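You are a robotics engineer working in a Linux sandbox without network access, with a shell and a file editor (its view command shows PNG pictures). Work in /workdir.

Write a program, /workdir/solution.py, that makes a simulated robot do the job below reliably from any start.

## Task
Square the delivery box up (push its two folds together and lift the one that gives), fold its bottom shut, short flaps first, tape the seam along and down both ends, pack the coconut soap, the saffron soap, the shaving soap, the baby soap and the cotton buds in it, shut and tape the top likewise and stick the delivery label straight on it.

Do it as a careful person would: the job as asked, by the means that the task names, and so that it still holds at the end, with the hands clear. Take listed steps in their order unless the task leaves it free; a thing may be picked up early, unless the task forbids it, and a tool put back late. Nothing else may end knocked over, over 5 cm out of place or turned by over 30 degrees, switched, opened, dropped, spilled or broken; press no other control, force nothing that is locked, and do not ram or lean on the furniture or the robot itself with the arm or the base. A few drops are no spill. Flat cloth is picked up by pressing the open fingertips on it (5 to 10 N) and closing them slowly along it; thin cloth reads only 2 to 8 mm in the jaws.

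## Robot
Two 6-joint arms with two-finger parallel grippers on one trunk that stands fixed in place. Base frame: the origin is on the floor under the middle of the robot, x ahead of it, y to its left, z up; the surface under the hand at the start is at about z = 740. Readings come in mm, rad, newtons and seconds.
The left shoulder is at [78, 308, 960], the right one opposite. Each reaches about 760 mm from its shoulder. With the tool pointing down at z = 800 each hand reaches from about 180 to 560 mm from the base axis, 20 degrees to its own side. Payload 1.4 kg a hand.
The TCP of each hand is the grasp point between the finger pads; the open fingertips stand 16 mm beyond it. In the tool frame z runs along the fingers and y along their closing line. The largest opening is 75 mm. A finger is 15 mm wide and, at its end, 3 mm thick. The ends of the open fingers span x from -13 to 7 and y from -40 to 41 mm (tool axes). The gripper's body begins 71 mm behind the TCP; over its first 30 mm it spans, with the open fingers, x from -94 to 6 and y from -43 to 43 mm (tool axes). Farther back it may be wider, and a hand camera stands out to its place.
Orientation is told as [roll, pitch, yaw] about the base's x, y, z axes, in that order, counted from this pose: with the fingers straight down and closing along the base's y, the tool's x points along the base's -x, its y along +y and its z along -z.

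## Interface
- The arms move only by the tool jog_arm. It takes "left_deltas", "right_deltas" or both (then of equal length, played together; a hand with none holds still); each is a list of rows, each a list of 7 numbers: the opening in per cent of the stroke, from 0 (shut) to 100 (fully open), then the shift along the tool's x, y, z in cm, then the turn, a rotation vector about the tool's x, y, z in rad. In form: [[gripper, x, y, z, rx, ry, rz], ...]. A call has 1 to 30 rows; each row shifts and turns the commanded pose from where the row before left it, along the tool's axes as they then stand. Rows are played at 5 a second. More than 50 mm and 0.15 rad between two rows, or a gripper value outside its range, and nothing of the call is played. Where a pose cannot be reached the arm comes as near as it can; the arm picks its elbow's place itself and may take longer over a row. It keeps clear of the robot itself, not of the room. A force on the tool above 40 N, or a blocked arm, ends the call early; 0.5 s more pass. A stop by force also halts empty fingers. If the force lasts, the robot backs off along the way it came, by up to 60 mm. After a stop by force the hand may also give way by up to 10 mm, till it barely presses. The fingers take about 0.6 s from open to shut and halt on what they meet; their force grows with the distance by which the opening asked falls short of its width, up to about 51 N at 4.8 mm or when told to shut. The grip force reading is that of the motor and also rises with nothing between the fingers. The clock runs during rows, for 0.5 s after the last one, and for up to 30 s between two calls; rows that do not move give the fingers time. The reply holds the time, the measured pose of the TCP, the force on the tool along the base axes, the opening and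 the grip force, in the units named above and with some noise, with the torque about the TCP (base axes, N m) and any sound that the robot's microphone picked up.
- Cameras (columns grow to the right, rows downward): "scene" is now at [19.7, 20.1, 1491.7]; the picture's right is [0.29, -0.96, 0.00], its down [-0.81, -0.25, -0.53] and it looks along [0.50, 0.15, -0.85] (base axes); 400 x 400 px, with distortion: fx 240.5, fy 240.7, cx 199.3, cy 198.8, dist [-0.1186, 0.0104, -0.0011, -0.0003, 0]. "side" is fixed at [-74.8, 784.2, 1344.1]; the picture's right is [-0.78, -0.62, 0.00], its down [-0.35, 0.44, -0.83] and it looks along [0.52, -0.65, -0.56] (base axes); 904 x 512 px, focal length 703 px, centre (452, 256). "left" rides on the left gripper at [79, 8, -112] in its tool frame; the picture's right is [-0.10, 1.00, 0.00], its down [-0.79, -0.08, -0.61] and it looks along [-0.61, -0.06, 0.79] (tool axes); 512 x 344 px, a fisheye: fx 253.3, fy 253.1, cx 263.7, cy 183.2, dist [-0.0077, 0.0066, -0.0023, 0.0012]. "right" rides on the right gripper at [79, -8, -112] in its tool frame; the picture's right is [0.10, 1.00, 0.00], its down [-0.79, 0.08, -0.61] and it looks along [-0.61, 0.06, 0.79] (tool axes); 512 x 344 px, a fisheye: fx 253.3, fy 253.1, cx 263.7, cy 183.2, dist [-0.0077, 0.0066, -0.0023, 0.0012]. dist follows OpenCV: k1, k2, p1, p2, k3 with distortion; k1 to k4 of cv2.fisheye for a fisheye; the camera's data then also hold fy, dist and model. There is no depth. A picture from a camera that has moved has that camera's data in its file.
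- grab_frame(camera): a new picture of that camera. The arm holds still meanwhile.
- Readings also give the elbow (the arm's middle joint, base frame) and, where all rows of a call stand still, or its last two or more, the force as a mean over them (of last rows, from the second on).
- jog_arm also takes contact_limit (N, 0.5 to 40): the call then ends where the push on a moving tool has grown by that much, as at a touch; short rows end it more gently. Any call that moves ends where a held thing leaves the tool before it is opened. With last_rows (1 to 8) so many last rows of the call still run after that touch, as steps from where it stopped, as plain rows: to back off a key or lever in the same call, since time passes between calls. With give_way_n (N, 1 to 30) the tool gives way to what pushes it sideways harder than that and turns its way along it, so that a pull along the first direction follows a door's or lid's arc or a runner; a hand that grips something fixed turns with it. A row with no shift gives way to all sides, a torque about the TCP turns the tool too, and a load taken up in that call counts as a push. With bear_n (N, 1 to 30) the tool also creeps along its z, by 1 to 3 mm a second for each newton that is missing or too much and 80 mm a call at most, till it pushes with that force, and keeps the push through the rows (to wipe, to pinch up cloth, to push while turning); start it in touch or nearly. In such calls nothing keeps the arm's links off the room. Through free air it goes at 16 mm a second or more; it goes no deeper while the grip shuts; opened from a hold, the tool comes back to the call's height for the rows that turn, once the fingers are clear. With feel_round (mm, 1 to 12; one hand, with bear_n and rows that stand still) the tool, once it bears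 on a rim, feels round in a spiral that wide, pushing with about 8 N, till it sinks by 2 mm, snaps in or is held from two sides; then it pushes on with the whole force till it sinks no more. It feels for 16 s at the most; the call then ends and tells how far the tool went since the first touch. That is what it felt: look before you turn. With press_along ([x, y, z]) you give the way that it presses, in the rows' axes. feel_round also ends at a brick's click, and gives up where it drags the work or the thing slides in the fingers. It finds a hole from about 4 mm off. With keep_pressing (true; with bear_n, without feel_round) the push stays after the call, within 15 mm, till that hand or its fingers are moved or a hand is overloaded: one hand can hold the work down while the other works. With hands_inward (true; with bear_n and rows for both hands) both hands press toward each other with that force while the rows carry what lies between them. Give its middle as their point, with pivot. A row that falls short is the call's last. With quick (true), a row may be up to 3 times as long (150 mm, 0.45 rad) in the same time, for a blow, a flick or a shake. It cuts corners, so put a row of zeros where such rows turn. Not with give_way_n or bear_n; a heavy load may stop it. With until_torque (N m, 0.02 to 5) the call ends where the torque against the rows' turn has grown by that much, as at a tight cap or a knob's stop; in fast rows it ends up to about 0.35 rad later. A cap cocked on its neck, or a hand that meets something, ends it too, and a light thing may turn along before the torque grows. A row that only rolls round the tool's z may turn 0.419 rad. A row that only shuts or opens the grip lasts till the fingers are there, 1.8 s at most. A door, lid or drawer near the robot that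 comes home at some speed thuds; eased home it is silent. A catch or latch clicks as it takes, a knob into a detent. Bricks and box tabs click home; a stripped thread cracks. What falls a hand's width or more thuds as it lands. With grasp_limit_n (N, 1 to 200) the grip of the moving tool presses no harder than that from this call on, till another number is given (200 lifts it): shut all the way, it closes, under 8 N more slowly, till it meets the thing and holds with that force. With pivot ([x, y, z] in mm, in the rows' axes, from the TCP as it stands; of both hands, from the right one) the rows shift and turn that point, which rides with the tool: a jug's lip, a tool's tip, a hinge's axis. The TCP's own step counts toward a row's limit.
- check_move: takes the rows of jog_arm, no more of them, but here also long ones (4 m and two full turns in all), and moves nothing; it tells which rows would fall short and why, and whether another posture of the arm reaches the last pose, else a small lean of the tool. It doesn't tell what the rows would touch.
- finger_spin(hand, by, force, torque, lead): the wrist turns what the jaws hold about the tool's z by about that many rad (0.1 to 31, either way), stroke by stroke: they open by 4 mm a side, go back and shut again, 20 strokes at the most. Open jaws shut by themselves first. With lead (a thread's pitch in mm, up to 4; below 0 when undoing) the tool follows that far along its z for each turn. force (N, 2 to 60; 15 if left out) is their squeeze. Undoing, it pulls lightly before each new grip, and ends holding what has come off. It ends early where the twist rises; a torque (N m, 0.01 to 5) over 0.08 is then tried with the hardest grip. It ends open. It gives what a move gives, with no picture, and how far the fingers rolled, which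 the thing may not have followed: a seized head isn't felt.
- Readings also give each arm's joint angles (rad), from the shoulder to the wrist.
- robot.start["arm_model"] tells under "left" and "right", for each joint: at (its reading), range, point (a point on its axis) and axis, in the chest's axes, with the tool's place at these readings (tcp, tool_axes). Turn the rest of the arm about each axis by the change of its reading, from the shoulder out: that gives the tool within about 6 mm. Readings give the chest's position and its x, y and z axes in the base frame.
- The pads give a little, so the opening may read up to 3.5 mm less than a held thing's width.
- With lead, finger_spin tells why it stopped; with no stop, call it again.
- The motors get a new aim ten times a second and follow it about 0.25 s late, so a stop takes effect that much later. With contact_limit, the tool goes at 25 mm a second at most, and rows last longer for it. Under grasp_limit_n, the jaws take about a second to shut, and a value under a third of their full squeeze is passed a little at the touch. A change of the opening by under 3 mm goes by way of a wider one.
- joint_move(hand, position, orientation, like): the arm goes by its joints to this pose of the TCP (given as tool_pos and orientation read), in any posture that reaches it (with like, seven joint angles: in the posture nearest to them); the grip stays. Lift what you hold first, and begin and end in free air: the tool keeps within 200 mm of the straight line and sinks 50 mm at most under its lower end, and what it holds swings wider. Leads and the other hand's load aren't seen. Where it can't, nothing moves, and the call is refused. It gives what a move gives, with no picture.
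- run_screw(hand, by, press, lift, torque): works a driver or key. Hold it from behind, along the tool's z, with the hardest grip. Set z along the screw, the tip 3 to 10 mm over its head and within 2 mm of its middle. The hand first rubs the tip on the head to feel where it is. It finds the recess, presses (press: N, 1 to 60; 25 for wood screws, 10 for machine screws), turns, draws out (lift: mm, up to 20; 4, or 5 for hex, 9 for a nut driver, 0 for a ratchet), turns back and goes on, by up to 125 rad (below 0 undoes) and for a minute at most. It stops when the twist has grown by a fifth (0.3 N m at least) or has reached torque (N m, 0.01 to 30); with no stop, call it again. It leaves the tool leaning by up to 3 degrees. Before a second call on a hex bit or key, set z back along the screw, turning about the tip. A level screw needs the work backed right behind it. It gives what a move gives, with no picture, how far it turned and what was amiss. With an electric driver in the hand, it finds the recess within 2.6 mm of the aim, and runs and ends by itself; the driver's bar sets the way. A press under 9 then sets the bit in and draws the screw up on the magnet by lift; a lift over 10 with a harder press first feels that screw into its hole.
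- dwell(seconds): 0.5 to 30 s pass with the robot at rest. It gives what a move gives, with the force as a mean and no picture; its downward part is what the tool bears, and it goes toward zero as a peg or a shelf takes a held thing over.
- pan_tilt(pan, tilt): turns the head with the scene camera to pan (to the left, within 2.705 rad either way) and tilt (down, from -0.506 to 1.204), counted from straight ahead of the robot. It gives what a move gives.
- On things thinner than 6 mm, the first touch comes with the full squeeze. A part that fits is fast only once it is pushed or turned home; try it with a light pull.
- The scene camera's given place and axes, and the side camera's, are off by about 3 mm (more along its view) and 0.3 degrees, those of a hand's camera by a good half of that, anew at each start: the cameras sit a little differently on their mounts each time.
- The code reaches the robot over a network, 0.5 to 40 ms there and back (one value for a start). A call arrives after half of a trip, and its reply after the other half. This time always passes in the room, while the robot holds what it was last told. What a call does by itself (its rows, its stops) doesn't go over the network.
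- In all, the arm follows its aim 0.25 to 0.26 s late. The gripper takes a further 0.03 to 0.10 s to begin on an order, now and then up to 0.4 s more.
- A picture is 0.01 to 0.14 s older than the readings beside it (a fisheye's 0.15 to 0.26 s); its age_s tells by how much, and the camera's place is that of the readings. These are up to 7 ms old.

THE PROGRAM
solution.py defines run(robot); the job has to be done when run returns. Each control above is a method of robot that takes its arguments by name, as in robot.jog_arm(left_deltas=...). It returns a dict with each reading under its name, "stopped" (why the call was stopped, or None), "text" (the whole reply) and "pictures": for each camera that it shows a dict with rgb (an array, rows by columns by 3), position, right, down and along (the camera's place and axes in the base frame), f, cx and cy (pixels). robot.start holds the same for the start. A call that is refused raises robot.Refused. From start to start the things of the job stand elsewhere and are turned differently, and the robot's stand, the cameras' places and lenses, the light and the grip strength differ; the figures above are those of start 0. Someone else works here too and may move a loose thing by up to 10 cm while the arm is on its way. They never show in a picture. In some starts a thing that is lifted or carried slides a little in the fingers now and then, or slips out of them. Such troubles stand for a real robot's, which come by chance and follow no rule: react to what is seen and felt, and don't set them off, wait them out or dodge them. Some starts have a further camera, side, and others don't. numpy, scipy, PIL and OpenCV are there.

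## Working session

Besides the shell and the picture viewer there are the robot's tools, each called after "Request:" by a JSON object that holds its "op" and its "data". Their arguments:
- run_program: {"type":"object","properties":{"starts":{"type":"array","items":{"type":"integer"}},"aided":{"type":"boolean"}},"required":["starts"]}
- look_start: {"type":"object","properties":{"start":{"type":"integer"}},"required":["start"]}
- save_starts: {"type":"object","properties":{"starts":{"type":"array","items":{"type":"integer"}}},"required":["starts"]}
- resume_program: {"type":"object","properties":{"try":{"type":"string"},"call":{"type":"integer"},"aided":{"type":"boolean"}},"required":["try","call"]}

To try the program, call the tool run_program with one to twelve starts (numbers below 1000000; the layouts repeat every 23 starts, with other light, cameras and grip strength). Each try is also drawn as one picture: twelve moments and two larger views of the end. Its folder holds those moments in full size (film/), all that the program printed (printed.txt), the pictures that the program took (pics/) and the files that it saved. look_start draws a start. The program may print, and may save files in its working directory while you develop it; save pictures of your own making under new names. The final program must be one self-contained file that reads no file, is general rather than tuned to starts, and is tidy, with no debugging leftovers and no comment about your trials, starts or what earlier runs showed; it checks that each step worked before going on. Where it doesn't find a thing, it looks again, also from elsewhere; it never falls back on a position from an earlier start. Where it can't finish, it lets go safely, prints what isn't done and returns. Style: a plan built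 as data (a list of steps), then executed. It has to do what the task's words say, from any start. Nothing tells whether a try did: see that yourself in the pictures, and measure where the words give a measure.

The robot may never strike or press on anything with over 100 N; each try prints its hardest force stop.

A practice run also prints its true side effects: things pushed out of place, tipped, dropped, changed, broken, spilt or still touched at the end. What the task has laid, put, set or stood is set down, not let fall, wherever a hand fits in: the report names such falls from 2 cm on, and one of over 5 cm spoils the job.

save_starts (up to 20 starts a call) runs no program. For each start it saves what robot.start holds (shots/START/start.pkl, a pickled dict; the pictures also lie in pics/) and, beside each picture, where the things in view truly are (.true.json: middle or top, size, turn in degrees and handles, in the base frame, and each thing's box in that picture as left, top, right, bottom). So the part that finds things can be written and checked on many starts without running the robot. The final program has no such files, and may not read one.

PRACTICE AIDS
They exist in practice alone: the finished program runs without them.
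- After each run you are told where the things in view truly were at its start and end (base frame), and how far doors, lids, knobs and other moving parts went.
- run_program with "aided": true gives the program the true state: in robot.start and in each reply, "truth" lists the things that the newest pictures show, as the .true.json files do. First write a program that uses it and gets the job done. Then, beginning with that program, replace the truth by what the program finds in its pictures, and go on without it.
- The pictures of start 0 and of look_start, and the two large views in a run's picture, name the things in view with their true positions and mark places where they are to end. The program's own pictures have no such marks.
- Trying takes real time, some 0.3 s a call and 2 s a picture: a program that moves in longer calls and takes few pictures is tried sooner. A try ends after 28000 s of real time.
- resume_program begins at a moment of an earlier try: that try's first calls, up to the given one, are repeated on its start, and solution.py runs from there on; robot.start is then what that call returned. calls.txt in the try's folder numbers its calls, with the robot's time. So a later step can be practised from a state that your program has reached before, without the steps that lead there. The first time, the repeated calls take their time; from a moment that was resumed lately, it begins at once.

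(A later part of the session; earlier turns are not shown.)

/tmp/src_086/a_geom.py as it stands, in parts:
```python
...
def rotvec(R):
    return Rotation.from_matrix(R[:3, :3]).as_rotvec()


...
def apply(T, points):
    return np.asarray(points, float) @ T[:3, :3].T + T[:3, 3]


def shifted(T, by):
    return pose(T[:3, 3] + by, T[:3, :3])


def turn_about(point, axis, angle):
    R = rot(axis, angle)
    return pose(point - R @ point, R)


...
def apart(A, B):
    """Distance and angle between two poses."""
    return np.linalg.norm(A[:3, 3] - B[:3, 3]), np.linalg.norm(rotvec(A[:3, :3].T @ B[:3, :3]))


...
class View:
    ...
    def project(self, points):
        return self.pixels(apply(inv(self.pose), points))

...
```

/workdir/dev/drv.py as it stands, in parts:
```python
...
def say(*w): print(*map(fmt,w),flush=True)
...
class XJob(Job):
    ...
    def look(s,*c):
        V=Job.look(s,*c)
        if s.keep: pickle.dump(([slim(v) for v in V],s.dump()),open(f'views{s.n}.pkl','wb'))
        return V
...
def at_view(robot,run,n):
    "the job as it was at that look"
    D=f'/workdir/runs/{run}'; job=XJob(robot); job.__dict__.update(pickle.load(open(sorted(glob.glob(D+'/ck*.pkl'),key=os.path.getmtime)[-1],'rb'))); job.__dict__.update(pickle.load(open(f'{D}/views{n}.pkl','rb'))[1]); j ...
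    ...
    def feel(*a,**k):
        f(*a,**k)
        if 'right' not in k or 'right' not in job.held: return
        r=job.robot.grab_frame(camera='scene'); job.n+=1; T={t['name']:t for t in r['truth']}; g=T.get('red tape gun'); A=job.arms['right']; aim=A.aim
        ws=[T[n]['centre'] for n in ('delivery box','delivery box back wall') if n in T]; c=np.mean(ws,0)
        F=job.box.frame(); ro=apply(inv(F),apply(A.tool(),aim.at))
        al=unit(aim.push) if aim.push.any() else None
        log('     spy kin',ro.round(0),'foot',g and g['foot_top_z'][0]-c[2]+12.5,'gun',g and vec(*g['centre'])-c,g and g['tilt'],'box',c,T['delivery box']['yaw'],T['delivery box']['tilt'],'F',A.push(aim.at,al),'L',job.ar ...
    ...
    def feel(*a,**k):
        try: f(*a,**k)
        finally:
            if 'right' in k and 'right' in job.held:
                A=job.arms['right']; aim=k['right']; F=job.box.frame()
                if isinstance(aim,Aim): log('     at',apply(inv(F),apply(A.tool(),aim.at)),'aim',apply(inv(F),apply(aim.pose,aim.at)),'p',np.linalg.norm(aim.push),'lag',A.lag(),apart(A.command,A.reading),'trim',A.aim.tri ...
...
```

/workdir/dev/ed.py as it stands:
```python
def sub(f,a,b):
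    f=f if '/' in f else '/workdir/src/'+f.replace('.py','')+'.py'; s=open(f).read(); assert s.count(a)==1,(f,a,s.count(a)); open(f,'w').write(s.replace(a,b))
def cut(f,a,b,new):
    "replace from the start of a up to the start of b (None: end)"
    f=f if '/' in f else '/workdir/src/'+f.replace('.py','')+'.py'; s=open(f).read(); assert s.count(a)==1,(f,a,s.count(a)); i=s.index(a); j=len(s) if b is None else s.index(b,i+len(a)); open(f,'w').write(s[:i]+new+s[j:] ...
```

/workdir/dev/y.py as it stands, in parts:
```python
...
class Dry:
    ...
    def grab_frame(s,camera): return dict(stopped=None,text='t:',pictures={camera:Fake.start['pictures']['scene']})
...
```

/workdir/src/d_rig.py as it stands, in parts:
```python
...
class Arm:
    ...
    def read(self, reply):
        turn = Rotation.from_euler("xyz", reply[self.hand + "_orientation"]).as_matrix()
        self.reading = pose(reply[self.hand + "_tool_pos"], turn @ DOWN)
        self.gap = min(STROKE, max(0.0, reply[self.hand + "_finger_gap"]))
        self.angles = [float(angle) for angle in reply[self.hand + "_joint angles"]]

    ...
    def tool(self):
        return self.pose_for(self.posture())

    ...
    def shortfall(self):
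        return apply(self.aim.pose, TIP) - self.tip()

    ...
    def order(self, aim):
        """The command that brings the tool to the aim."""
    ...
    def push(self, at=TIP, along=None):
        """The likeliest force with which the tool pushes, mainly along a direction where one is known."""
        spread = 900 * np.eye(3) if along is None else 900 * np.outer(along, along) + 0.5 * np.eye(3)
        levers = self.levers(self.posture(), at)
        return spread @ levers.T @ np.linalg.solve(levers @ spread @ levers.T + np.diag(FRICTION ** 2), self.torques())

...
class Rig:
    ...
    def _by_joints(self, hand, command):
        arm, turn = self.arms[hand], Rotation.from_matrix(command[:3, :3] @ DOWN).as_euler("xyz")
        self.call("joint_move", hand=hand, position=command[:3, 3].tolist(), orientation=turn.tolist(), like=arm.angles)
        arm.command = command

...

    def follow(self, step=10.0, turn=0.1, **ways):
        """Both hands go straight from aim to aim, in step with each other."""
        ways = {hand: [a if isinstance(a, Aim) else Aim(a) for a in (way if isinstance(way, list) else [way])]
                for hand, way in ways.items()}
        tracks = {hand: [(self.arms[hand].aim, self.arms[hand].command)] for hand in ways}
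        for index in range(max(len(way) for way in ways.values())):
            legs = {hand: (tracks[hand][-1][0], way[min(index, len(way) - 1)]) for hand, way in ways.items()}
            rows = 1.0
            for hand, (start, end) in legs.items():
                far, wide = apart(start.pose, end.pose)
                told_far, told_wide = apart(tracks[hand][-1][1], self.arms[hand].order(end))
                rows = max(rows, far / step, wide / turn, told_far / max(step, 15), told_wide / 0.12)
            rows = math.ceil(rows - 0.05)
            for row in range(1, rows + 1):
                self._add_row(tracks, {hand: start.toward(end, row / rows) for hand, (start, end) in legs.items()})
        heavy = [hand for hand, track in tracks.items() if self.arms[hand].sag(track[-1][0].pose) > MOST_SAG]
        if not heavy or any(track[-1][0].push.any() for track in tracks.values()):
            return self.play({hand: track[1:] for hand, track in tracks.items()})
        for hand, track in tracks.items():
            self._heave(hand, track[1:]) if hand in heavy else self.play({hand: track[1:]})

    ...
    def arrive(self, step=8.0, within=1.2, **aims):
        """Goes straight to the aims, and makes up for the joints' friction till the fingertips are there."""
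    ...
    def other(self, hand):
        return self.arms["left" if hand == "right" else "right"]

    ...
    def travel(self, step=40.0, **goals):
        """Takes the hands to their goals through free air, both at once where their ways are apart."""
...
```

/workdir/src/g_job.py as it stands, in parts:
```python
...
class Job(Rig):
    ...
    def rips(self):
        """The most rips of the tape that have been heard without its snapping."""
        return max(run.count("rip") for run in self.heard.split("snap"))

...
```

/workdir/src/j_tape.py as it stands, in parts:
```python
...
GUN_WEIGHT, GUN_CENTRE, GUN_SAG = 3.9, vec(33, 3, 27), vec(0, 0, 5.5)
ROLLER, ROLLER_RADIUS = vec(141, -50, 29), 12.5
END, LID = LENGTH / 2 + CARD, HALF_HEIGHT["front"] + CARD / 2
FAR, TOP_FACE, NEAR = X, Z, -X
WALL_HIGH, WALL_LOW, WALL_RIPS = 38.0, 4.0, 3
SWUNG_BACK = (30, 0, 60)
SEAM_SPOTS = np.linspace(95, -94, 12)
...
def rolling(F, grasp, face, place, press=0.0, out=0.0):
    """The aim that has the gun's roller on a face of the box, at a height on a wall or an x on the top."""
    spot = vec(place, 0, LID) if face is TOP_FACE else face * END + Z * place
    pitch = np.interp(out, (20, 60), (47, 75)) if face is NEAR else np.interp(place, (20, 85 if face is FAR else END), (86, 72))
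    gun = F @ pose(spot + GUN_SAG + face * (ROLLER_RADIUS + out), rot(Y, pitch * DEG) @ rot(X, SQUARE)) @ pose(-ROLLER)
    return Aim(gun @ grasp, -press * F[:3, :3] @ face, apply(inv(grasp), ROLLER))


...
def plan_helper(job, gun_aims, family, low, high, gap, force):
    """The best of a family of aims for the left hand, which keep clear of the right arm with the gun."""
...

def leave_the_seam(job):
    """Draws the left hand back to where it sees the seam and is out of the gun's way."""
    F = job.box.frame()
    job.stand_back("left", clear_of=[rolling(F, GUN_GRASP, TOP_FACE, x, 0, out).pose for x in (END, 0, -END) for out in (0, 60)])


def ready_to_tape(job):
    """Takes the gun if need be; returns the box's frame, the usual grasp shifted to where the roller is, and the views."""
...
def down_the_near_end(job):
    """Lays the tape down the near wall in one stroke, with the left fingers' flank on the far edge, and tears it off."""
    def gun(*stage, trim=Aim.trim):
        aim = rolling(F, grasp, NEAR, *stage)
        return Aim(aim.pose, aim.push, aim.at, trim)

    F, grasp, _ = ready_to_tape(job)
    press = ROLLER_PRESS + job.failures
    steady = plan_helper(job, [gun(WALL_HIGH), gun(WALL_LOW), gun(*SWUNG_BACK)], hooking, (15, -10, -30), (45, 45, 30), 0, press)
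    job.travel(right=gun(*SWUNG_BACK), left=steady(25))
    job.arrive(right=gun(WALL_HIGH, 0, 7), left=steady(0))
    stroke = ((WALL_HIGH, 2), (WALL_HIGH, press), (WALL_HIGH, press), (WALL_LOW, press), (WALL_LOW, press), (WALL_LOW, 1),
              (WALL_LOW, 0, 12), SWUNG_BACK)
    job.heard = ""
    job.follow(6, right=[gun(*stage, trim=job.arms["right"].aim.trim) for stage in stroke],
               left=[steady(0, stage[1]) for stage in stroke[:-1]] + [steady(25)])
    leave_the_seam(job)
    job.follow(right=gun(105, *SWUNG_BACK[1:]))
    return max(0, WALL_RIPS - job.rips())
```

Request:
{"op": "resume_program", "data": {"try": "092_start9", "call": 420, "aided": true}}

```text
start 9: the program ran to its end; ended at 903 s after 98 calls; force stops 0; side effects: order gun is still touched; picture: runs/096_start9/film.png
truly, at the start (base frame, mm): delivery box middle [312.0, 64.0, 742.0], turned -78.0 degrees; coconut soap middle [274.0, 240.0, 766.0], turned -108.0 degrees; delivery box inside top [268.0, 54.0, 813.0], turned -78.0 degrees; saffron soap middle [363.0, 229.0, 766.0], turned 80.0 degrees; shaving soap middle [527.0, 27.0, 760.0], turned 174.0 degrees; baby soap middle [465.0, 234.0, 764.0], turned 142.0 degrees; cotton buds middle [535.0, 114.0, 762.0], turned 97.0 degrees; delivery label middle [312.0, -307.0, 815.0], turned -114.0 degrees; delivery box back bottom flap middle [257.0, -91.0, 751.0], turned to 0.0 degrees (shut 90.0, open 0.0); delivery box back wall middle [342.0, -73.0, 751.0], turned to 178.0 degrees (shut 90.0, open 0.0); delivery box right bottom flap middle [267.0, -120.0, 744.0], turned to -0.0 degrees (shut 90.0, open 0.0); delivery box right wall middle [348.0, -103.0, 744.0], turned to 2.0 degrees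 (shut 90.0, open 0.0); delivery box front bottom flap middle [227.0, 45.0, 742.0], turned to 0.0 degrees (shut 90.0, open 0.0); delivery box left bottom flap middle [225.0, 75.0, 748.0], turned to 0.0 degrees (shut 90.0, open 0.0); delivery box back top flap middle [426.0, -55.0, 751.0], turned to 0.0 degrees (shut 90.0, open 0.0); delivery box left wall middle [305.0, 93.0, 748.0], turned to 2.0 degrees (shut 90.0, open 0.0)
truly, at the end (base frame, mm): delivery box middle [447.0, -24.0, 861.0], turned 9.0 degrees; coconut soap middle [259.0, 266.0, 766.0], turned 85.0 degrees; delivery box inside top [436.0, 47.0, 906.0], turned 9.0 degrees; saffron soap middle [552.0, 238.0, 766.0], turned 88.0 degrees; shaving soap middle [553.0, 151.0, 760.0], turned 94.0 degrees; baby soap middle [478.0, 251.0, 764.0], turned 128.0 degrees; cotton buds middle [350.0, 293.0, 762.0], turned 5.0 degrees; delivery label middle [312.0, -307.0, 815.0], turned -114.0 degrees; delivery box left wall middle [339.0, 32.0, 861.0], turned to 87.3 degrees (shut 90.0, open 0.0); delivery box left bottom flap middle [374.0, 36.0, 908.0], turned to 89.8 degrees (shut 90.0, open 0.0); red tape gun middle [598.0, 59.0, 1045.0], turned 29.0 degrees; delivery box left top flap middle [340.0, 32.0, 779.0], turned to 1.2 degrees (shut 90.0, open 0.0); delivery box front bottom flap middle [442.0, 11.0, 912.0], turned to 90.1 degrees (shut 90.0, open 0.0); delivery box back bottom flap middle [437.0, 83.0, 912.0], turned to 90.0 degrees (shut 90.0, open 0.0); delivery box back wall middle [432.0, 119.0, 861.0], turned to 92.7 degrees (shut 90.0, open 0.0); delivery box right bottom flap middle [505.0, 59.0, 908.0], turned to 89.8 degrees (shut 90.0, open 0.0)
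truly, parts that move: delivery box back bottom flap turns from 90 (shut) to 0 (open) degrees: 0 at the start, 0 to 90.3 on the way, 90 at the end; delivery box back wall turns from 90 (shut) to 0 (open) degrees: 178 at the start, 92.7 to 178 on the way, 92.7 at the end; delivery box right bottom flap turns from 90 (shut) to 0 (open) degrees: -0 at the start, -0 to 90 on the way, 89.8 at the end; delivery box right wall turns from 90 (shut) to 0 (open) degrees: 2 at the start, 2 to 87.3 on the way, 87.3 at the end; delivery box front bottom flap turns from 90 (shut) to 0 (open) degrees: 0 at the start, 0 to 90.3 on the way, 90.1 at the end; delivery box left bottom flap turns from 90 (shut) to 0 (open) degrees: 0 at the start, 0 to 90 on the way, 89.8 at the end; delivery box back top flap turns from 90 (shut) to 0 (open) degrees: 0 at the start, 0 to 1 on the way, 0.8 at the end; delivery box left wall turns from 90 (shut) to 0 (open) degrees: 2 at the start, 2 to 87.3 on the way, 87.3 at the end
rows (right) 9
rows (left) 17
jm 0.90 [-142 -7.8 26] (48 0.17)
jm 0.80 [-127 -7.1 32] (49 0.18)
rows (left) 6
jm 0.80 [-126 -5.4 41] (48 0.17)
rows (left) 1
jm 0.70 [-128 -5.5 39] (49 0.17)
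rows (left) 1
rows (right left) 31
rows (left) 19
jm 0.90 [-179 -4.2 77] (44 0.15)
jm 0.80 [-180 -5.7 102] (45 0.16)
missed 2 heard: rip, snap
jm 0.90 [-139 -19 25] (46 0.17)
jm 0.80 [-123 -17 33] (47 0.17)
jm 0.70 [-124 -17 37] (49 0.18)
jm 0.70 [-125 -16 37] (50 0.18)
missed 2 heard: rip, snap
missed 0 heard: ripheard: ripheard: rip
missed 0 heard: ripheard: ripheard: rip
missed 0 heard: ripheard: ripheard: rip
```

```bash
cd /workdir && cat runs/096_start9/log.txt | cut -c1-250
```

```text
   424 box 0.87 [0 0 0 88] | err [3 -1 1] f=90 r=90 b=90 l=90 c=87 
   424 hold gun 0.42 [0.29 -0.19 -0.47] [0.03 0.03 0.00] [0.32 0.95 0.60] 
   424 helper 35 [34 4.8 -28] | rS 
   442 box 0.79 [-4 0 1 88] | err [4 -1 1] f=90 r=90 b=90 l=90 c=87 
   442 hold gun 0.62 [-2.9 -0.11 1.3] [-0.12 -2.8 0.44] [-0.52 0.04 -0.51] 
   442 helper 35 [34 4.8 -28] | rS 
   458 box 0.77 [-2 -4 3 88] | err [4 0 1] f=90 r=90 b=90 l=90 c=87 
   458 hold gun 0.65 [0.02 -0.08 0.97] [0.23 0.92 0.25] [-0.37 -0.07 -0.39] 
   458 helper 33 [-1.4 32 41] | 2:1 | 4:1 | 13:2 | 22:2 | 23:2 | 31:2 | 38:3 
   479 box 0.73 [4 -5 3 88] | err [2 -1 1] f=90 b=90 l=90 c=87 
   479 hold gun 0.29 [0.39 0.13 1.2] [0.38 0.63 -1.5] [0.55 -0.10 -0.43] 
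   479 helper 33 [-1.4 32 41] | S | 9:1 | 8:1 | 15:2 | 15:2 | 18:2 | 34:3 
   497 box 0.75 [5 -4 3 88] | err [2 1 1] f=90 r=90 b=90 l=90 c=87 
   497 hold gun 0.31 [0.44 0.10 1.4] [0.29 0.78 -1.5] [0.55 -0.25 -0.76] 
   497 helper 33 [-1.4 32 41] | S | 1:1 | 7:1 | 14:2 | 22:2 | 24:2 | 29:2 | 34:3 
   518 box 0.75 [6 -2 2 88] | err [1 0 1] f=90 r=90 b=90 l=90 c=87 
   518 hold gun 0.28 [0.35 0.15 1.0] [0.25 0.54 -1.5] [0.69 -0.26 -0.43] 
```

```bash
cd /workdir && cat > solution.py <<'EOF'
import sys; sys.path.insert(0,'/workdir/dev')
sys.modules.pop('drv',None)
from drv import *
def run(robot):
    job=at_view(robot,'092_start9',420); job.__dict__.pop('rips',0); job.heard=''; A=job.arms['right']; L=job.arms['left']
    F,grasp,_=ready_to_tape(job); ims=[]
    def gun(*s): return rolling(F,grasp,NEAR,*s)
    steady=plan_helper(job,[gun(WALL_HIGH),gun(WALL_LOW),gun(*SWUNG_BACK)],hooking,(15,-10,-30),(45,45,30),0,5.5)
    job.travel(right=gun(*SWUNG_BACK),left=steady(25))
    for P in (5.5,7):
      job.arrive(right=gun(WALL_HIGH,0,7),left=steady(0)); say('trim',A.aim.trim)
      for z,p in ((38,2),(38,P),(28,P),(18,P),(8,P),(4,P),(4,1)):
        job.heard=''
        job.follow(left=steady(0,min(p,2))); A.aim=gun(z,p); job._by_joints('right',A.order(A.aim)); job.follow(left=steady(0,p))
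        r=robot.grab_frame(camera='scene'); T={t['name']:t for t in r['truth']}; g=T['red tape gun']
        say(z,p,apply(inv(F)@A.tool()@inv(grasp),ROLLER)-GUN_SAG,A.push(A.aim.at),A.push(A.aim.at,X),'L',L.shortfall(),job.heard,T['delivery box']['centre'],T['delivery box']['yaw'],T['delivery box']['tilt'],'foot',g['foot_top_z'][0]-861+12.5)
        if P==5.5 and z in(28,8): ims.append(robot.grab_frame(camera='right')['pictures']['right']['rgb'])
      job.follow(right=gun(4,0,12),left=steady(0))
    cv2.imwrite('/workdir/view/a.jpg',np.hstack(ims)[...,::-1])
EOF
```

```text
(no output)
```

Request:
{"op": "resume_program", "data": {"try": "092_start9", "call": 420, "aided": true}}

```text
start 9: the program crashed; ended at 839 s after 71 calls; force stops 0; side effects: order gun is still touched; picture: runs/097_start9/film.png
truly, at the start (base frame, mm): delivery box middle [312.0, 64.0, 742.0], turned -78.0 degrees; coconut soap middle [274.0, 240.0, 766.0], turned -108.0 degrees; delivery box inside top [268.0, 54.0, 813.0], turned -78.0 degrees; saffron soap middle [363.0, 229.0, 766.0], turned 80.0 degrees; shaving soap middle [527.0, 27.0, 760.0], turned 174.0 degrees; baby soap middle [465.0, 234.0, 764.0], turned 142.0 degrees; cotton buds middle [535.0, 114.0, 762.0], turned 97.0 degrees; delivery label middle [312.0, -307.0, 815.0], turned -114.0 degrees; delivery box back bottom flap middle [257.0, -91.0, 751.0], turned to 0.0 degrees (shut 90.0, open 0.0); delivery box back wall middle [342.0, -73.0, 751.0], turned to 178.0 degrees (shut 90.0, open 0.0); delivery box right bottom flap middle [267.0, -120.0, 744.0], turned to -0.0 degrees (shut 90.0, open 0.0); delivery box right wall middle [348.0, -103.0, 744.0], turned to 2.0 degrees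 (shut 90.0, open 0.0); delivery box front bottom flap middle [227.0, 45.0, 742.0], turned to 0.0 degrees (shut 90.0, open 0.0); delivery box left bottom flap middle [225.0, 75.0, 748.0], turned to 0.0 degrees (shut 90.0, open 0.0); delivery box back top flap middle [426.0, -55.0, 751.0], turned to 0.0 degrees (shut 90.0, open 0.0); delivery box left wall middle [305.0, 93.0, 748.0], turned to 2.0 degrees (shut 90.0, open 0.0)
truly, at the end (base frame, mm): delivery box middle [439.0, -17.0, 861.0], turned 0.0 degrees; coconut soap middle [259.0, 266.0, 766.0], turned 85.0 degrees; delivery box inside top [439.0, 55.0, 906.0], turned 0.0 degrees; saffron soap middle [552.0, 238.0, 766.0], turned 88.0 degrees; shaving soap middle [559.0, 151.0, 760.0], turned 103.0 degrees; baby soap middle [478.0, 251.0, 764.0], turned 128.0 degrees; cotton buds middle [350.0, 293.0, 762.0], turned 5.0 degrees; delivery label middle [312.0, -307.0, 815.0], turned -114.0 degrees; delivery box right bottom flap middle [509.0, 57.0, 908.0], turned to 89.9 degrees (shut 90.0, open 0.0); delivery box right wall middle [544.0, 55.0, 861.0], turned to 87.4 degrees (shut 90.0, open 0.0); red tape gun middle [254.0, 57.0, 971.0], turned -7.0 degrees; delivery box back bottom flap middle [445.0, 91.0, 912.0], turned to 90.2 degrees (shut 90.0, open 0.0); delivery box front bottom flap middle [439.0, 19.0, 912.0], turned to 90.1 degrees (shut 90.0, open 0.0); delivery box right top flap middle [543.0, 55.0, 779.0], turned to 1.2 degrees (shut 90.0, open 0.0); delivery box back wall middle [445.0, 127.0, 861.0], turned to 92.6 degrees (shut 90.0, open 0.0); delivery box leaflet middle [689.0, 45.0, 873.0], turned -90.0 degrees
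truly, parts that move: delivery box back bottom flap turns from 90 (shut) to 0 (open) degrees: 0 at the start, 0 to 90.3 on the way, 90.2 at the end; delivery box back wall turns from 90 (shut) to 0 (open) degrees: 178 at the start, 92.6 to 178 on the way, 92.6 at the end; delivery box right bottom flap turns from 90 (shut) to 0 (open) degrees: -0 at the start, -0 to 90 on the way, 89.9 at the end; delivery box right wall turns from 90 (shut) to 0 (open) degrees: 2 at the start, 2 to 87.4 on the way, 87.4 at the end; delivery box front bottom flap turns from 90 (shut) to 0 (open) degrees: 0 at the start, 0 to 90.3 on the way, 90.1 at the end; delivery box left bottom flap turns from 90 (shut) to 0 (open) degrees: 0 at the start, 0 to 90 on the way, 90 at the end; delivery box back top flap turns from 90 (shut) to 0 (open) degrees: 0 at the start, 0 to 0 on the way, 0 at the end; delivery box left wall turns from 90 (shut) to 0 (open) degrees: 2 at the start, 2 to 87.3 on the way, 87.3 at the end
trim [-0.03 -0.55 -0.03 -0.18 0.02 0.06]
38 2 [-117 -2.9 34] [1.9 0.39 -0.21] [1.7 0.11 0.04] L [0.73 -0.36 -0.01]  (418 -10 861) -2.0 90 foot 32
38 5.5 [-107 -6.6 36] [2.6 -1.9 1.8] [4.0 -0.22 0.28] L [-4.5 0.81 -4.3] heard: rip (430 -17 861) 1.0 90 foot 34
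28 5.5 [-105 -4.9 34] [2.8 -1.4 1.7] [4.0 -0.02 0.42] L [-6.4 1.4 -4.6]  (432 -16 861) 1.0 90 foot 30
18 5.5 [-104 -3.8 24] [2.2 -2.0 2.1] [3.9 -0.13 0.41] L [-6.6 1.2 -4.7]  (432 -16 861) 1.0 90 foot 20
8 5.5 [-104 -3.5 15] [2.1 -2.2 2.2] [3.9 -0.16 0.40] L [-7.1 1.1 -4.2]  (433 -16 861) 1.0 90 foot 12
4 5.5 [-104 -3.7 11] [2.4 -2.0 2.0] [4.0 -0.16 0.33] L [-7.3 0.91 -4.3]  (433 -16 861) 1.0 90 foot 8.5
4 1 [-109 -3.5 4.4] [-1.2 -1.3 1.6] [-0.05 0.03 0.39] L [-9.2 1.3 -4.4]  (434 -17 861) 1.0 90 foot 1.5
trim [-0.39 -0.70 -1.1 -0.05 0.05 0.07]
38 2 [-112 -2.8 38] [0.38 -1.3 1.3] [1.3 -0.12 0.23] L [-1.6 -0.12 -1.9]  (425 -16 861) 1.0 90 foot 36
38 7 [-98 -7.6 43] [2.2 -2.9 2.8] [4.6 -0.36 0.46] L [-10 1.4 -8.5]  (438 -18 861) 0.00 90 foot 40
28 7 [-97 -5.4 40] [3.0 -2.0 1.9] [4.6 -0.21 0.34] L [-12 0.06 -8.5]  (439 -17 861) 0.00 90 foot 36
18 7 [-96 -4.8 31] [2.7 -2.3 2.0] [4.5 -0.29 0.29] L [-12 0.64 -8.5]  (439 -17 861) 0.00 90 foot 26
Traceback (most recent call last):
  File "solution.py", line 14, in run
    job.follow(left=steady(0,min(p,2))); A.aim=gun(z,p); job._by_joints('right',A.order(A.aim)); job.follow(left=steady(0,p))
                                                                                                 ~~~~~~~~~~^^^^^^^^^^^^^^^^^^
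  File "/workdir/src/d_rig.py", line 232, in follow
    return self.play({hand: track[1:] for hand, track in tracks.items()})
           ~~~~~~~~~^^^^^^^^^^^^^^^^^^^^^^^^^^^^^^^^^^^^^^^^^^^^^^^^^^^^^
  File "/workdir/src/d_rig.py", line 192, in play
    raise Stopped(reply["stopped"] or "a hand could not go all the way")
d_rig.Stopped: stopped in row 4 (left hand): the arm was blocked (hand on something outside); the commanded pose is now the measured one
```

```bash
cd /workdir && sed -i 's/np.interp(out, (20, 60), (47, 75))/np.interp(out, (20, 60), (NEAR_PITCH, 75))/; s/^SWUNG_BACK = (30, 0, 60)/NEAR_PITCH, SWUNG_BACK = 47, (30, 0, 60)/' src/j_tape.py && cat > solution.py <<'EOF'
import sys; sys.path.insert(0,'/workdir/dev')
sys.modules.pop('drv',None)
from drv import *
import j_tape
def run(robot):
    job=at_view(robot,'092_start9',420); job.__dict__.pop('rips',0); job.heard=''; A=job.arms['right']; L=job.arms['left']
    F,grasp,_=ready_to_tape(job); ims=[]
    def gun(*s): return rolling(F,grasp,NEAR,*s)
    steady=plan_helper(job,[gun(WALL_HIGH),gun(WALL_LOW),gun(*SWUNG_BACK)],hooking,(15,-10,-30),(45,45,30),0,5.5)
    job.travel(right=gun(*SWUNG_BACK),left=steady(25))
    job.arrive(right=gun(WALL_HIGH,0,7),left=steady(0)); P=5.5
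    for z,p,pitch in ((38,2,47),(38,4,47),(38,P,47),(15,P,47),(15,P,44),(15,P,41),(15,P,38),(-2,P,38),(24,P,38),(24,P,47),(-2,P,47),(-2,6.5,47),(-2,7.5,47),(-2,8.5,47)):
        job.heard=''; j_tape.NEAR_PITCH=pitch
        L.aim=steady(0,p); job._by_joints('left',L.order(L.aim)); A.aim=gun(z,p); job._by_joints('right',A.order(A.aim))
        r=robot.grab_frame(camera='scene'); T={t['name']:t for t in r['truth']}; g=T['red tape gun']
        say(z,p,pitch,apply(inv(F)@A.tool()@inv(grasp),ROLLER)-GUN_SAG,A.push(A.aim.at),A.push(A.aim.at,X)[0],'L',L.shortfall(),L.push(L.aim.at),job.heard,T['delivery box']['centre'],T['delivery box']['yaw'],'foot',g['foot_top_z'][0]-861+12.5)
        if z==15 and pitch in(47,38):
            with contextlib.suppress(Exception):
                v=job.look('side')[0]; c=v.project(apply(F,(-END,0,40))).astype(int); ims.append(cv2.resize(v.rgb[c[1]-70:c[1]+50,c[0]-70:c[0]+70],None,fx=4,fy=4,interpolation=cv2.INTER_CUBIC)); cv2.imwrite('/workdir/view/a.jpg',np.hstack(ims)[...,::-1])
    say(len(ims))
EOF
```

```text
(no output)
```

Request:
{"op": "resume_program", "data": {"try": "092_start9", "call": 420, "aided": true}}

```text
start 9: the program ran to its end; ended at 816 s after 57 calls; force stops 0; side effects: order gun is still touched; order carton back bottom is still touched; picture: runs/098_start9/film.png
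truly, at the start (base frame, mm): delivery box middle [312.0, 64.0, 742.0], turned -78.0 degrees; coconut soap middle [274.0, 240.0, 766.0], turned -108.0 degrees; delivery box inside top [268.0, 54.0, 813.0], turned -78.0 degrees; saffron soap middle [363.0, 229.0, 766.0], turned 80.0 degrees; shaving soap middle [527.0, 27.0, 760.0], turned 174.0 degrees; baby soap middle [465.0, 234.0, 764.0], turned 142.0 degrees; cotton buds middle [535.0, 114.0, 762.0], turned 97.0 degrees; delivery label middle [312.0, -307.0, 815.0], turned -114.0 degrees; delivery box back bottom flap middle [257.0, -91.0, 751.0], turned to 0.0 degrees (shut 90.0, open 0.0); delivery box back wall middle [342.0, -73.0, 751.0], turned to 178.0 degrees (shut 90.0, open 0.0); delivery box right bottom flap middle [267.0, -120.0, 744.0], turned to -0.0 degrees (shut 90.0, open 0.0); delivery box right wall middle [348.0, -103.0, 744.0], turned to 2.0 degrees (shut 90.0, open 0.0); delivery box front bottom flap middle [227.0, 45.0, 742.0], turned to 0.0 degrees (shut 90.0, open 0.0); delivery box left bottom flap middle [225.0, 75.0, 748.0], turned to 0.0 degrees (shut 90.0, open 0.0); delivery box back top flap middle [426.0, -55.0, 751.0], turned to 0.0 degrees (shut 90.0, open 0.0); delivery box left wall middle [305.0, 93.0, 748.0], turned to 2.0 degrees (shut 90.0, open 0.0)
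truly, at the end (base frame, mm): delivery box middle [418.0, -9.0, 861.0], turned -1.0 degrees; coconut soap middle [259.0, 266.0, 766.0], turned 85.0 degrees; delivery box inside top [420.0, 63.0, 906.0], turned -1.0 degrees; saffron soap middle [552.0, 238.0, 766.0], turned 88.0 degrees; shaving soap middle [553.0, 151.0, 760.0], turned 94.0 degrees; baby soap middle [478.0, 251.0, 764.0], turned 128.0 degrees; cotton buds middle [350.0, 293.0, 762.0], turned 5.0 degrees; delivery label middle [312.0, -307.0, 815.0], turned -114.0 degrees; delivery box right wall middle [525.0, 61.0, 861.0], turned to 87.4 degrees (shut 90.0, open 0.0); delivery box right bottom flap middle [489.0, 63.0, 908.0], turned to 90.0 degrees (shut 90.0, open 0.0); red tape gun middle [250.0, 70.0, 1005.0], turned 2.0 degrees; delivery box back bottom flap middle [427.0, 99.0, 912.0], turned to 90.3 degrees (shut 90.0, open 0.0); delivery box right top flap middle [524.0, 60.0, 779.0], turned to 1.2 degrees (shut 90.0, open 0.0); delivery box front bottom flap middle [419.0, 27.0, 912.0], turned to 90.2 degrees (shut 90.0, open 0.0); delivery box back wall middle [428.0, 134.0, 861.0], turned to 92.6 degrees (shut 90.0, open 0.0); delivery box leaflet middle [689.0, 45.0, 873.0], turned -90.0 degrees
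truly, parts that move: delivery box back bottom flap turns from 90 (shut) to 0 (open) degrees: 0 at the start, 0 to 90.3 on the way, 90.3 at the end; delivery box back wall turns from 90 (shut) to 0 (open) degrees: 178 at the start, 92.6 to 178 on the way, 92.6 at the end; delivery box right bottom flap turns from 90 (shut) to 0 (open) degrees: -0 at the start, -0 to 90 on the way, 90 at the end; delivery box right wall turns from 90 (shut) to 0 (open) degrees: 2 at the start, 2 to 87.4 on the way, 87.4 at the end; delivery box front bottom flap turns from 90 (shut) to 0 (open) degrees: 0 at the start, 0 to 90.3 on the way, 90.2 at the end; delivery box left bottom flap turns from 90 (shut) to 0 (open) degrees: 0 at the start, 0 to 90 on the way, 90 at the end; delivery box back top flap turns from 90 (shut) to 0 (open) degrees: 0 at the start, 0 to 0 on the way, 0 at the end; delivery box left wall turns from 90 (shut) to 0 (open) degrees: 2 at the start, 2 to 87.3 on the way, 87.3 at the end
38 2 47 [-119 -1.8 32] [1.6 -0.55 0.43] 1.9 L [2.3 -0.47 0.37] [-1.5 -0.09 -1.7]  (415 -8.0 861) -2.0 foot 32
38 4 47 [-118 -2.0 33] [2.8 -1.6 1.2] 3.8 L [2.5 -0.33 -0.08] [-3.5 0.04 -3.2] heard: rip (415 -8.0 861) -2.0 foot 30
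38 5.5 47 [-117 -2.4 33] [3.8 -2.3 1.8] 5.3 L [3.1 -0.73 0.03] [-4.6 0.02 -4.4]  (415 -8.0 861) -2.0 foot 30
15 5.5 47 [-116 3.1 21] [4.8 -0.94 0.58] 5.4 L [3.0 -0.85 0.01] [-4.7 -0.09 -4.3] heard: rip, snap (415 -8.0 861) -2.0 foot 18
15 5.5 44 [-117 2.6 20] [5.3 -0.49 0.04] 5.5 L [2.9 -0.85 0.01] [-4.7 -0.09 -4.3]  (415 -8.0 861) -2.0 foot 16
15 5.5 41 [-117 1.0 15] [2.9 -3.6 2.6] 5.5 L [2.9 -0.84 -0.10] [-4.7 -0.10 -4.4] heard: rip (415 -8.0 861) -2.0 foot 9.5
15 5.5 38 [-117 -0.90 12] [3.6 -2.3 1.9] 5.5 L [2.9 -0.85 0.01] [-4.7 -0.09 -4.3] heard: rip (416 -9.0 861) -2.0 foot 7.5
-2 5.5 38 [-117 -0.83 -3.0] [3.6 -2.1 1.9] 5.4 L [2.9 -0.84 -0.10] [-4.7 -0.10 -4.4]  (416 -9.0 861) -2.0 foot -8.5
24 5.5 38 [-117 -7.3 11] [2.5 -2.9 2.7] 5.1 L [2.9 -0.73 -0.11] [-4.7 -0.10 -4.4]  (416 -9.0 861) -2.0 foot 6.5
24 5.5 47 [-116 -7.4 11] [3.1 -2.0 2.1] 4.6 L [2.9 -0.84 -0.33] [-4.6 -0.14 -4.4] heard: snap (417 -9.0 861) -2.0 foot 8.5
-2 5.5 47 [-115 1.6 3.1] [5.3 0.33 -0.62] 5.0 L [2.0 -1.8 -0.26] [-4.9 -0.26 -4.3]  (418 -9.0 861) -2.0 foot -0.50
-2 6.5 47 [-114 1.5 4.1] [5.5 -0.80 0.40] 6.0 L [1.6 -1.7 -0.08] [-5.9 -0.14 -5.0]  (418 -9.0 861) -1.0 foot -1.5
-2 7.5 47 [-113 1.6 3.6] [6.0 -1.7 0.89] 7.0 L [1.5 -1.8 -0.48] [-6.9 -0.06 -5.7]  (418 -9.0 861) -1.0 foot -1.5
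-2 8.5 47 [-112 0.97 3.8] [6.7 -1.8 1.1] 7.8 L [1.6 -2.0 -0.88] [-7.7 -0.17 -6.6]  (418 -9.0 861) -1.0 foot -1.5
2
```

View /workdir/view/a.jpg

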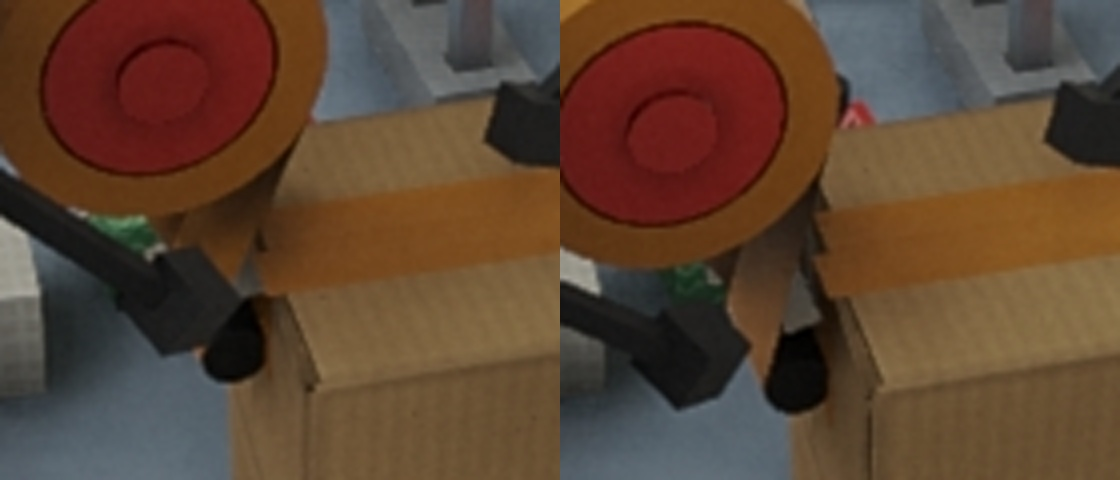

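```bash
cd /workdir && cat > /tmp/e.py <<'EOF'
from ed import *
sub('j_tape','(NEAR_PITCH, 75)','(39, 82)'); sub('j_tape','NEAR_PITCH, SWUNG_BACK = 47, (30, 0, 60)','SWUNG_BACK = (30, 0, 60)')
sub('j_tape','38.0, 4.0, 3','38.0, 2.0, 3')
cut('j_tape','    stroke = ((WALL_HIGH, 2)','    leave_the_seam(job)\n    job.follow(right=gun','''    stroke = ((WALL_HIGH, 2), (WALL_HIGH, press), (WALL_HIGH, press), (WALL_LOW, press), (WALL_LOW - 2, press), (WALL_LOW, 1),
              (WALL_LOW, 0, 18), SWUNG_BACK)
    job.heard = ""
    job.follow((5, 5, 5, 3, 1, 5, 10, 25), right=[gun(*stage, trim=job.arms["right"].aim.trim) for stage in stroke],
               left=[steady(0, stage[1]) for stage in stroke[:-1]] + [steady(25)])
''')
sub('d_rig','''    def follow(self, step=10.0, turn=0.1, **ways):
        """Both hands go straight from aim to aim, in step with each other."""''','''    def follow(self, pace=10.0, turn=0.1, **ways):
        """Both hands go straight from aim to aim, in step with each other; the pace (mm a row) may differ by leg."""''')
sub('d_rig','for index in range(max(len(way) for way in ways.values())):','for index, step in enumerate(np.broadcast_to(pace, max(len(way) for way in ways.values()))):')
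open('solution.py','w').write('''import sys; sys.path.insert(0,'/workdir/dev')
sys.modules.pop('drv',None)
from drv import *
def run(robot):
    job=at_view(robot,'092_start9',420); job.__dict__.pop('rips',0); job.heard=''; A=job.arms['right']; L=job.arms['left']
    p=job.play
    def play(t,**o): p(t,**o); len(t)>1 and say('rows',max(map(len,t.values())),apart(A.command,A.reading),A.sag(A.aim.pose))
    job.play=play
    for _ in range(4): say('missed',down_the_near_end(job),job.heard)
    ready_to_tape(job); print(open('log.txt').read())
''')
EOF
dev/py /tmp/e.py
```

```text
(no output)
```

Request:
{"op": "resume_program", "data": {"try": "092_start9", "call": 420}}

```text
start 9: the program ran to its end; ended at 907 s after 74 calls; force stops 0; side effects: order gun is still touched; picture: runs/099_start9/film.png
truly, at the start (base frame, mm): delivery box middle [312.0, 64.0, 742.0], turned -78.0 degrees; coconut soap middle [274.0, 240.0, 766.0], turned -108.0 degrees; delivery box inside top [268.0, 54.0, 813.0], turned -78.0 degrees; saffron soap middle [363.0, 229.0, 766.0], turned 80.0 degrees; shaving soap middle [527.0, 27.0, 760.0], turned 174.0 degrees; baby soap middle [465.0, 234.0, 764.0], turned 142.0 degrees; cotton buds middle [535.0, 114.0, 762.0], turned 97.0 degrees; delivery label middle [312.0, -307.0, 815.0], turned -114.0 degrees; delivery box back bottom flap middle [257.0, -91.0, 751.0], turned to 0.0 degrees (shut 90.0, open 0.0); delivery box back wall middle [342.0, -73.0, 751.0], turned to 178.0 degrees (shut 90.0, open 0.0); delivery box right bottom flap middle [267.0, -120.0, 744.0], turned to -0.0 degrees (shut 90.0, open 0.0); delivery box right wall middle [348.0, -103.0, 744.0], turned to 2.0 degrees (shut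 90.0, open 0.0); delivery box front bottom flap middle [227.0, 45.0, 742.0], turned to 0.0 degrees (shut 90.0, open 0.0); delivery box left bottom flap middle [225.0, 75.0, 748.0], turned to 0.0 degrees (shut 90.0, open 0.0); delivery box back top flap middle [426.0, -55.0, 751.0], turned to 0.0 degrees (shut 90.0, open 0.0); delivery box left wall middle [305.0, 93.0, 748.0], turned to 2.0 degrees (shut 90.0, open 0.0)
truly, at the end (base frame, mm): delivery box middle [424.0, -24.0, 861.0], turned 7.0 degrees; coconut soap middle [259.0, 266.0, 766.0], turned 85.0 degrees; delivery box inside top [416.0, 48.0, 906.0], turned 7.0 degrees; saffron soap middle [552.0, 238.0, 766.0], turned 88.0 degrees; shaving soap middle [553.0, 151.0, 760.0], turned 94.0 degrees; baby soap middle [478.0, 251.0, 764.0], turned 128.0 degrees; cotton buds middle [350.0, 293.0, 762.0], turned 5.0 degrees; delivery label middle [312.0, -307.0, 815.0], turned -114.0 degrees; red tape gun middle [276.0, 25.0, 1100.0], turned 34.0 degrees; delivery box back bottom flap middle [418.0, 84.0, 912.0], turned to 90.2 degrees (shut 90.0, open 0.0); delivery box back wall middle [414.0, 120.0, 861.0], turned to 92.7 degrees (shut 90.0, open 0.0); delivery box left bottom flap middle [354.0, 39.0, 908.0], turned to 89.8 degrees (shut 90.0, open 0.0); delivery box left wall middle [318.0, 37.0, 861.0], turned to 87.3 degrees (shut 90.0, open 0.0); delivery box front bottom flap middle [420.0, 12.0, 912.0], turned to 90.2 degrees (shut 90.0, open 0.0); delivery box right bottom flap middle [485.0, 57.0, 908.0], turned to 89.8 degrees (shut 90.0, open 0.0); delivery box back top flap middle [414.0, 119.0, 775.0], turned to 0.4 degrees (shut 90.0, open 0.0)
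truly, parts that move: delivery box back bottom flap turns from 90 (shut) to 0 (open) degrees: 0 at the start, 0 to 90.3 on the way, 90.2 at the end; delivery box back wall turns from 90 (shut) to 0 (open) degrees: 178 at the start, 92.7 to 178 on the way, 92.7 at the end; delivery box right bottom flap turns from 90 (shut) to 0 (open) degrees: -0 at the start, -0 to 90 on the way, 89.8 at the end; delivery box right wall turns from 90 (shut) to 0 (open) degrees: 2 at the start, 2 to 87.3 on the way, 87.3 at the end; delivery box front bottom flap turns from 90 (shut) to 0 (open) degrees: 0 at the start, 0 to 90.3 on the way, 90.2 at the end; delivery box left bottom flap turns from 90 (shut) to 0 (open) degrees: 0 at the start, 0 to 90 on the way, 89.8 at the end; delivery box back top flap turns from 90 (shut) to 0 (open) degrees: 0 at the start, 0 to 1.1 on the way, 0.4 at the end; delivery box left wall turns from 90 (shut) to 0 (open) degrees: 2 at the start, 2 to 87.3 on the way, 87.3 at the end
rows 34 (39 0.14) 38
missed 2 heard: ripheard: snap
rows 34 (35 0.14) 35
missed 1 heard: rip, ripheard: snap
rows 16 (31 0.14) 32
rows 34 (34 0.13) 32
missed 0 heard: rip, rip, ripheard: snap
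rows 16 (28 0.13) 29
rows 34 (32 0.13) 29
missed 1 heard: rip, ripheard: snap

   424 box 0.87 [0 0 0 88] 
   424 hold gun 0.42 [0.26 -0.19 -0.44] [0.01 0.01 -0.00] [0.32 0.95 0.61] 
   424 helper 34 [34 4.8 -28] | S 
   442 box 0.85 [-4 -3 2 88] 
   442 hold gun 0.53 [-3.3 0.17 1.6] [0.29 -3.3 0.08] [-0.05 -0.02 -0.15] 
   442 helper 32 [34 4.8 -28] | S 
   460 box 0.85 [-1 -5 3 88] 
   460 hold gun 0.58 [0.33 0.15 0.99] [0.16 0.57 -0.07] [0.33 -0.08 0.28] 
   460 helper 32 [34 4.8 -28] | S 
   477 box 0.86 [-3 -4 3 88] 
   477 hold gun 0.59 [0.35 0.01 0.26] [-0.07 0.37 -0.03] [0.19 -0.08 0.16] 
   477 helper 33 [34 4.8 -28] | S 
   494 box 0.83 [0 -2 1 88] 
   494 hold gun 0.58 [11 0.12 -0.52] [0.29 -0.03 -0.28] [0.33 -0.04 0.31]
```

```bash
cd /workdir && cat > solution.py <<'EOF'
import sys; sys.path.insert(0,'/workdir/dev')
sys.modules.pop('drv',None)
from drv import *
def run(robot):
    job=at_view(robot,'092_start9',420); job.__dict__.pop('rips',0); job.heard=''; A=job.arms['right']; L=job.arms['left']
    F,grasp,_=ready_to_tape(job); say('turn in jaws',rotvec(inv(GUN_GRASP)@job.held['right'][1])/DEG)
    job.travel(right=rolling(F,grasp,TOP_FACE,0,0,30))
    for i,(y,roll,yaw) in enumerate([(0,0,0),(8,0,0),(14,0,0),(20,0,0),(-8,0,0),(-14,0,0),(-20,0,0),(0,7,0),(0,-7,0),(8,7,0),(8,-7,0),(-8,7,0),(-8,-7,0),(0,14,0),(0,-14,0)]):
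        def aim(p,out=0):
            a=rolling(F,grasp,TOP_FACE,(-26,9)[i%2],p,out); c=apply(a.pose,a.at)
            return Aim(shifted(turn_about(c,X,roll*DEG)@a.pose,y*F[:3,1]),a.push,a.at)
        job.arrive(right=aim(0,8+abs(roll)/2)); job.heard=''
        for p in (2.5,3.2,3.9,4.6,5.5,7):
            job.feel(right=aim(p))
            if job.rips(): break
        say(y,roll,'rip' if job.rips() else 'NONE',p,A.push(A.aim.at,-Z)[2],apply(inv(F)@A.tool()@inv(grasp),ROLLER))
        job.follow(right=aim(0,14))
EOF
```

```text
(no output)
```

Request:
{"op": "resume_program", "data": {"try": "092_start9", "call": 420}}

```text
start 9: the program crashed; ended at 846 s after 69 calls; force stops 0; side effects: order gun is still touched; picture: runs/100_start9/film.png
truly, at the start (base frame, mm): delivery box middle [312.0, 64.0, 742.0], turned -78.0 degrees; coconut soap middle [274.0, 240.0, 766.0], turned -108.0 degrees; delivery box inside top [268.0, 54.0, 813.0], turned -78.0 degrees; saffron soap middle [363.0, 229.0, 766.0], turned 80.0 degrees; shaving soap middle [527.0, 27.0, 760.0], turned 174.0 degrees; baby soap middle [465.0, 234.0, 764.0], turned 142.0 degrees; cotton buds middle [535.0, 114.0, 762.0], turned 97.0 degrees; delivery label middle [312.0, -307.0, 815.0], turned -114.0 degrees; delivery box back bottom flap middle [257.0, -91.0, 751.0], turned to 0.0 degrees (shut 90.0, open 0.0); delivery box back wall middle [342.0, -73.0, 751.0], turned to 178.0 degrees (shut 90.0, open 0.0); delivery box right bottom flap middle [267.0, -120.0, 744.0], turned to -0.0 degrees (shut 90.0, open 0.0); delivery box right wall middle [348.0, -103.0, 744.0], turned to 2.0 degrees (shut 90.0, open 0.0); delivery box front bottom flap middle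 [227.0, 45.0, 742.0], turned to 0.0 degrees (shut 90.0, open 0.0); delivery box left bottom flap middle [225.0, 75.0, 748.0], turned to 0.0 degrees (shut 90.0, open 0.0); delivery box back top flap middle [426.0, -55.0, 751.0], turned to 0.0 degrees (shut 90.0, open 0.0); delivery box left wall middle [305.0, 93.0, 748.0], turned to 2.0 degrees (shut 90.0, open 0.0)
truly, at the end (base frame, mm): delivery box middle [422.0, -8.0, 861.0], turned -3.0 degrees; coconut soap middle [259.0, 266.0, 766.0], turned 85.0 degrees; delivery box inside top [425.0, 63.0, 906.0], turned -3.0 degrees; saffron soap middle [552.0, 238.0, 766.0], turned 88.0 degrees; shaving soap middle [553.0, 151.0, 760.0], turned 94.0 degrees; baby soap middle [478.0, 251.0, 764.0], turned 128.0 degrees; cotton buds middle [350.0, 293.0, 762.0], turned 5.0 degrees; delivery label middle [312.0, -307.0, 815.0], turned -114.0 degrees; red tape gun middle [437.0, 73.0, 1067.0], turned -97.0 degrees; delivery box back bottom flap middle [433.0, 99.0, 912.0], turned to 90.3 degrees (shut 90.0, open 0.0); delivery box left bottom flap middle [362.0, 65.0, 908.0], turned to 89.9 degrees (shut 90.0, open 0.0); delivery box back wall middle [435.0, 135.0, 861.0], turned to 92.7 degrees (shut 90.0, open 0.0); delivery box front bottom flap middle [424.0, 27.0, 912.0], turned to 90.2 degrees (shut 90.0, open 0.0); delivery box left wall middle [327.0, 68.0, 861.0], turned to 87.3 degrees (shut 90.0, open 0.0); delivery box right bottom flap middle [495.0, 62.0, 908.0], turned to 89.9 degrees (shut 90.0, open 0.0); display hook middle [302.0, 342.0, 751.0], turned -87.0 degrees
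truly, parts that move: delivery box back bottom flap turns from 90 (shut) to 0 (open) degrees: 0 at the start, 0 to 90.3 on the way, 90.3 at the end; delivery box back wall turns from 90 (shut) to 0 (open) degrees: 178 at the start, 92.7 to 178 on the way, 92.7 at the end; delivery box right bottom flap turns from 90 (shut) to 0 (open) degrees: -0 at the start, -0 to 90 on the way, 89.9 at the end; delivery box right wall turns from 90 (shut) to 0 (open) degrees: 2 at the start, 2 to 2 on the way, 2 at the end; delivery box front bottom flap turns from 90 (shut) to 0 (open) degrees: 0 at the start, 0 to 90.3 on the way, 90.2 at the end; delivery box left bottom flap turns from 90 (shut) to 0 (open) degrees: 0 at the start, 0 to 90 on the way, 89.9 at the end; delivery box back top flap turns from 90 (shut) to 0 (open) degrees: 0 at the start, 0 to 0 on the way, 0 at the end; delivery box left wall turns from 90 (shut) to 0 (open) degrees: 2 at the start, 2 to 87.3 on the way, 87.3 at the end
turn in jaws [0.23 1.7 0.54]
0 0 rip 4.6 -3.5 [-31 -4.1 63]
8 0 rip 2.5 -1.7 [5.2 5.2 63]
14 0 NONE 7 -6.1 [-29 10 64]
20 0 NONE 7 -5.7 [4.2 17 64]
-8 0 rip 2.5 -0.88 [-32 -13 62]
-14 0 rip 2.5 -0.57 [3.8 -18 63]
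-20 0 NONE 7 -5.8 [-30 -24 63]
0 7 NONE 7 -6.2 [5.9 -2.9 64]
Traceback (most recent call last):
  File "solution.py", line 12, in run
    job.arrive(right=aim(0,8+abs(roll)/2)); job.heard=''
    ~~~~~~~~~~^^^^^^^^^^^^^^^^^^^^^^^^^^^^
  File "/workdir/src/d_rig.py", line 250, in arrive
    self.feel(most=GENTLE, **aims)
    ~~~~~~~~~^^^^^^^^^^^^^^^^^^^^^
  File "/workdir/src/d_rig.py", line 239, in feel
    self.follow(step, **{hand: self.arms[hand].trimmed(aim, most) for hand, aim in aims.items()})
    ~~~~~~~~~~~^^^^^^^^^^^^^^^^^^^^^^^^^^^^^^^^^^^^^^^^^^^^^^^^^^^^^^^^^^^^^^^^^^^^^^^^^^^^^^^^^^
  File "/workdir/src/d_rig.py", line 232, in follow
    return self.play({hand: track[1:] for hand, track in tracks.items()})
           ~~~~~~~~~^^^^^^^^^^^^^^^^^^^^^^^^^^^^^^^^^^^^^^^^^^^^^^^^^^^^^
  File "/workdir/src/d_rig.py", line 192, in play
    raise Stopped(reply["stopped"] or "a hand could not go all the way")
d_rig.Stopped: stopped in row 1 (right hand): the arm was blocked; the commanded pose is now the measured one
```

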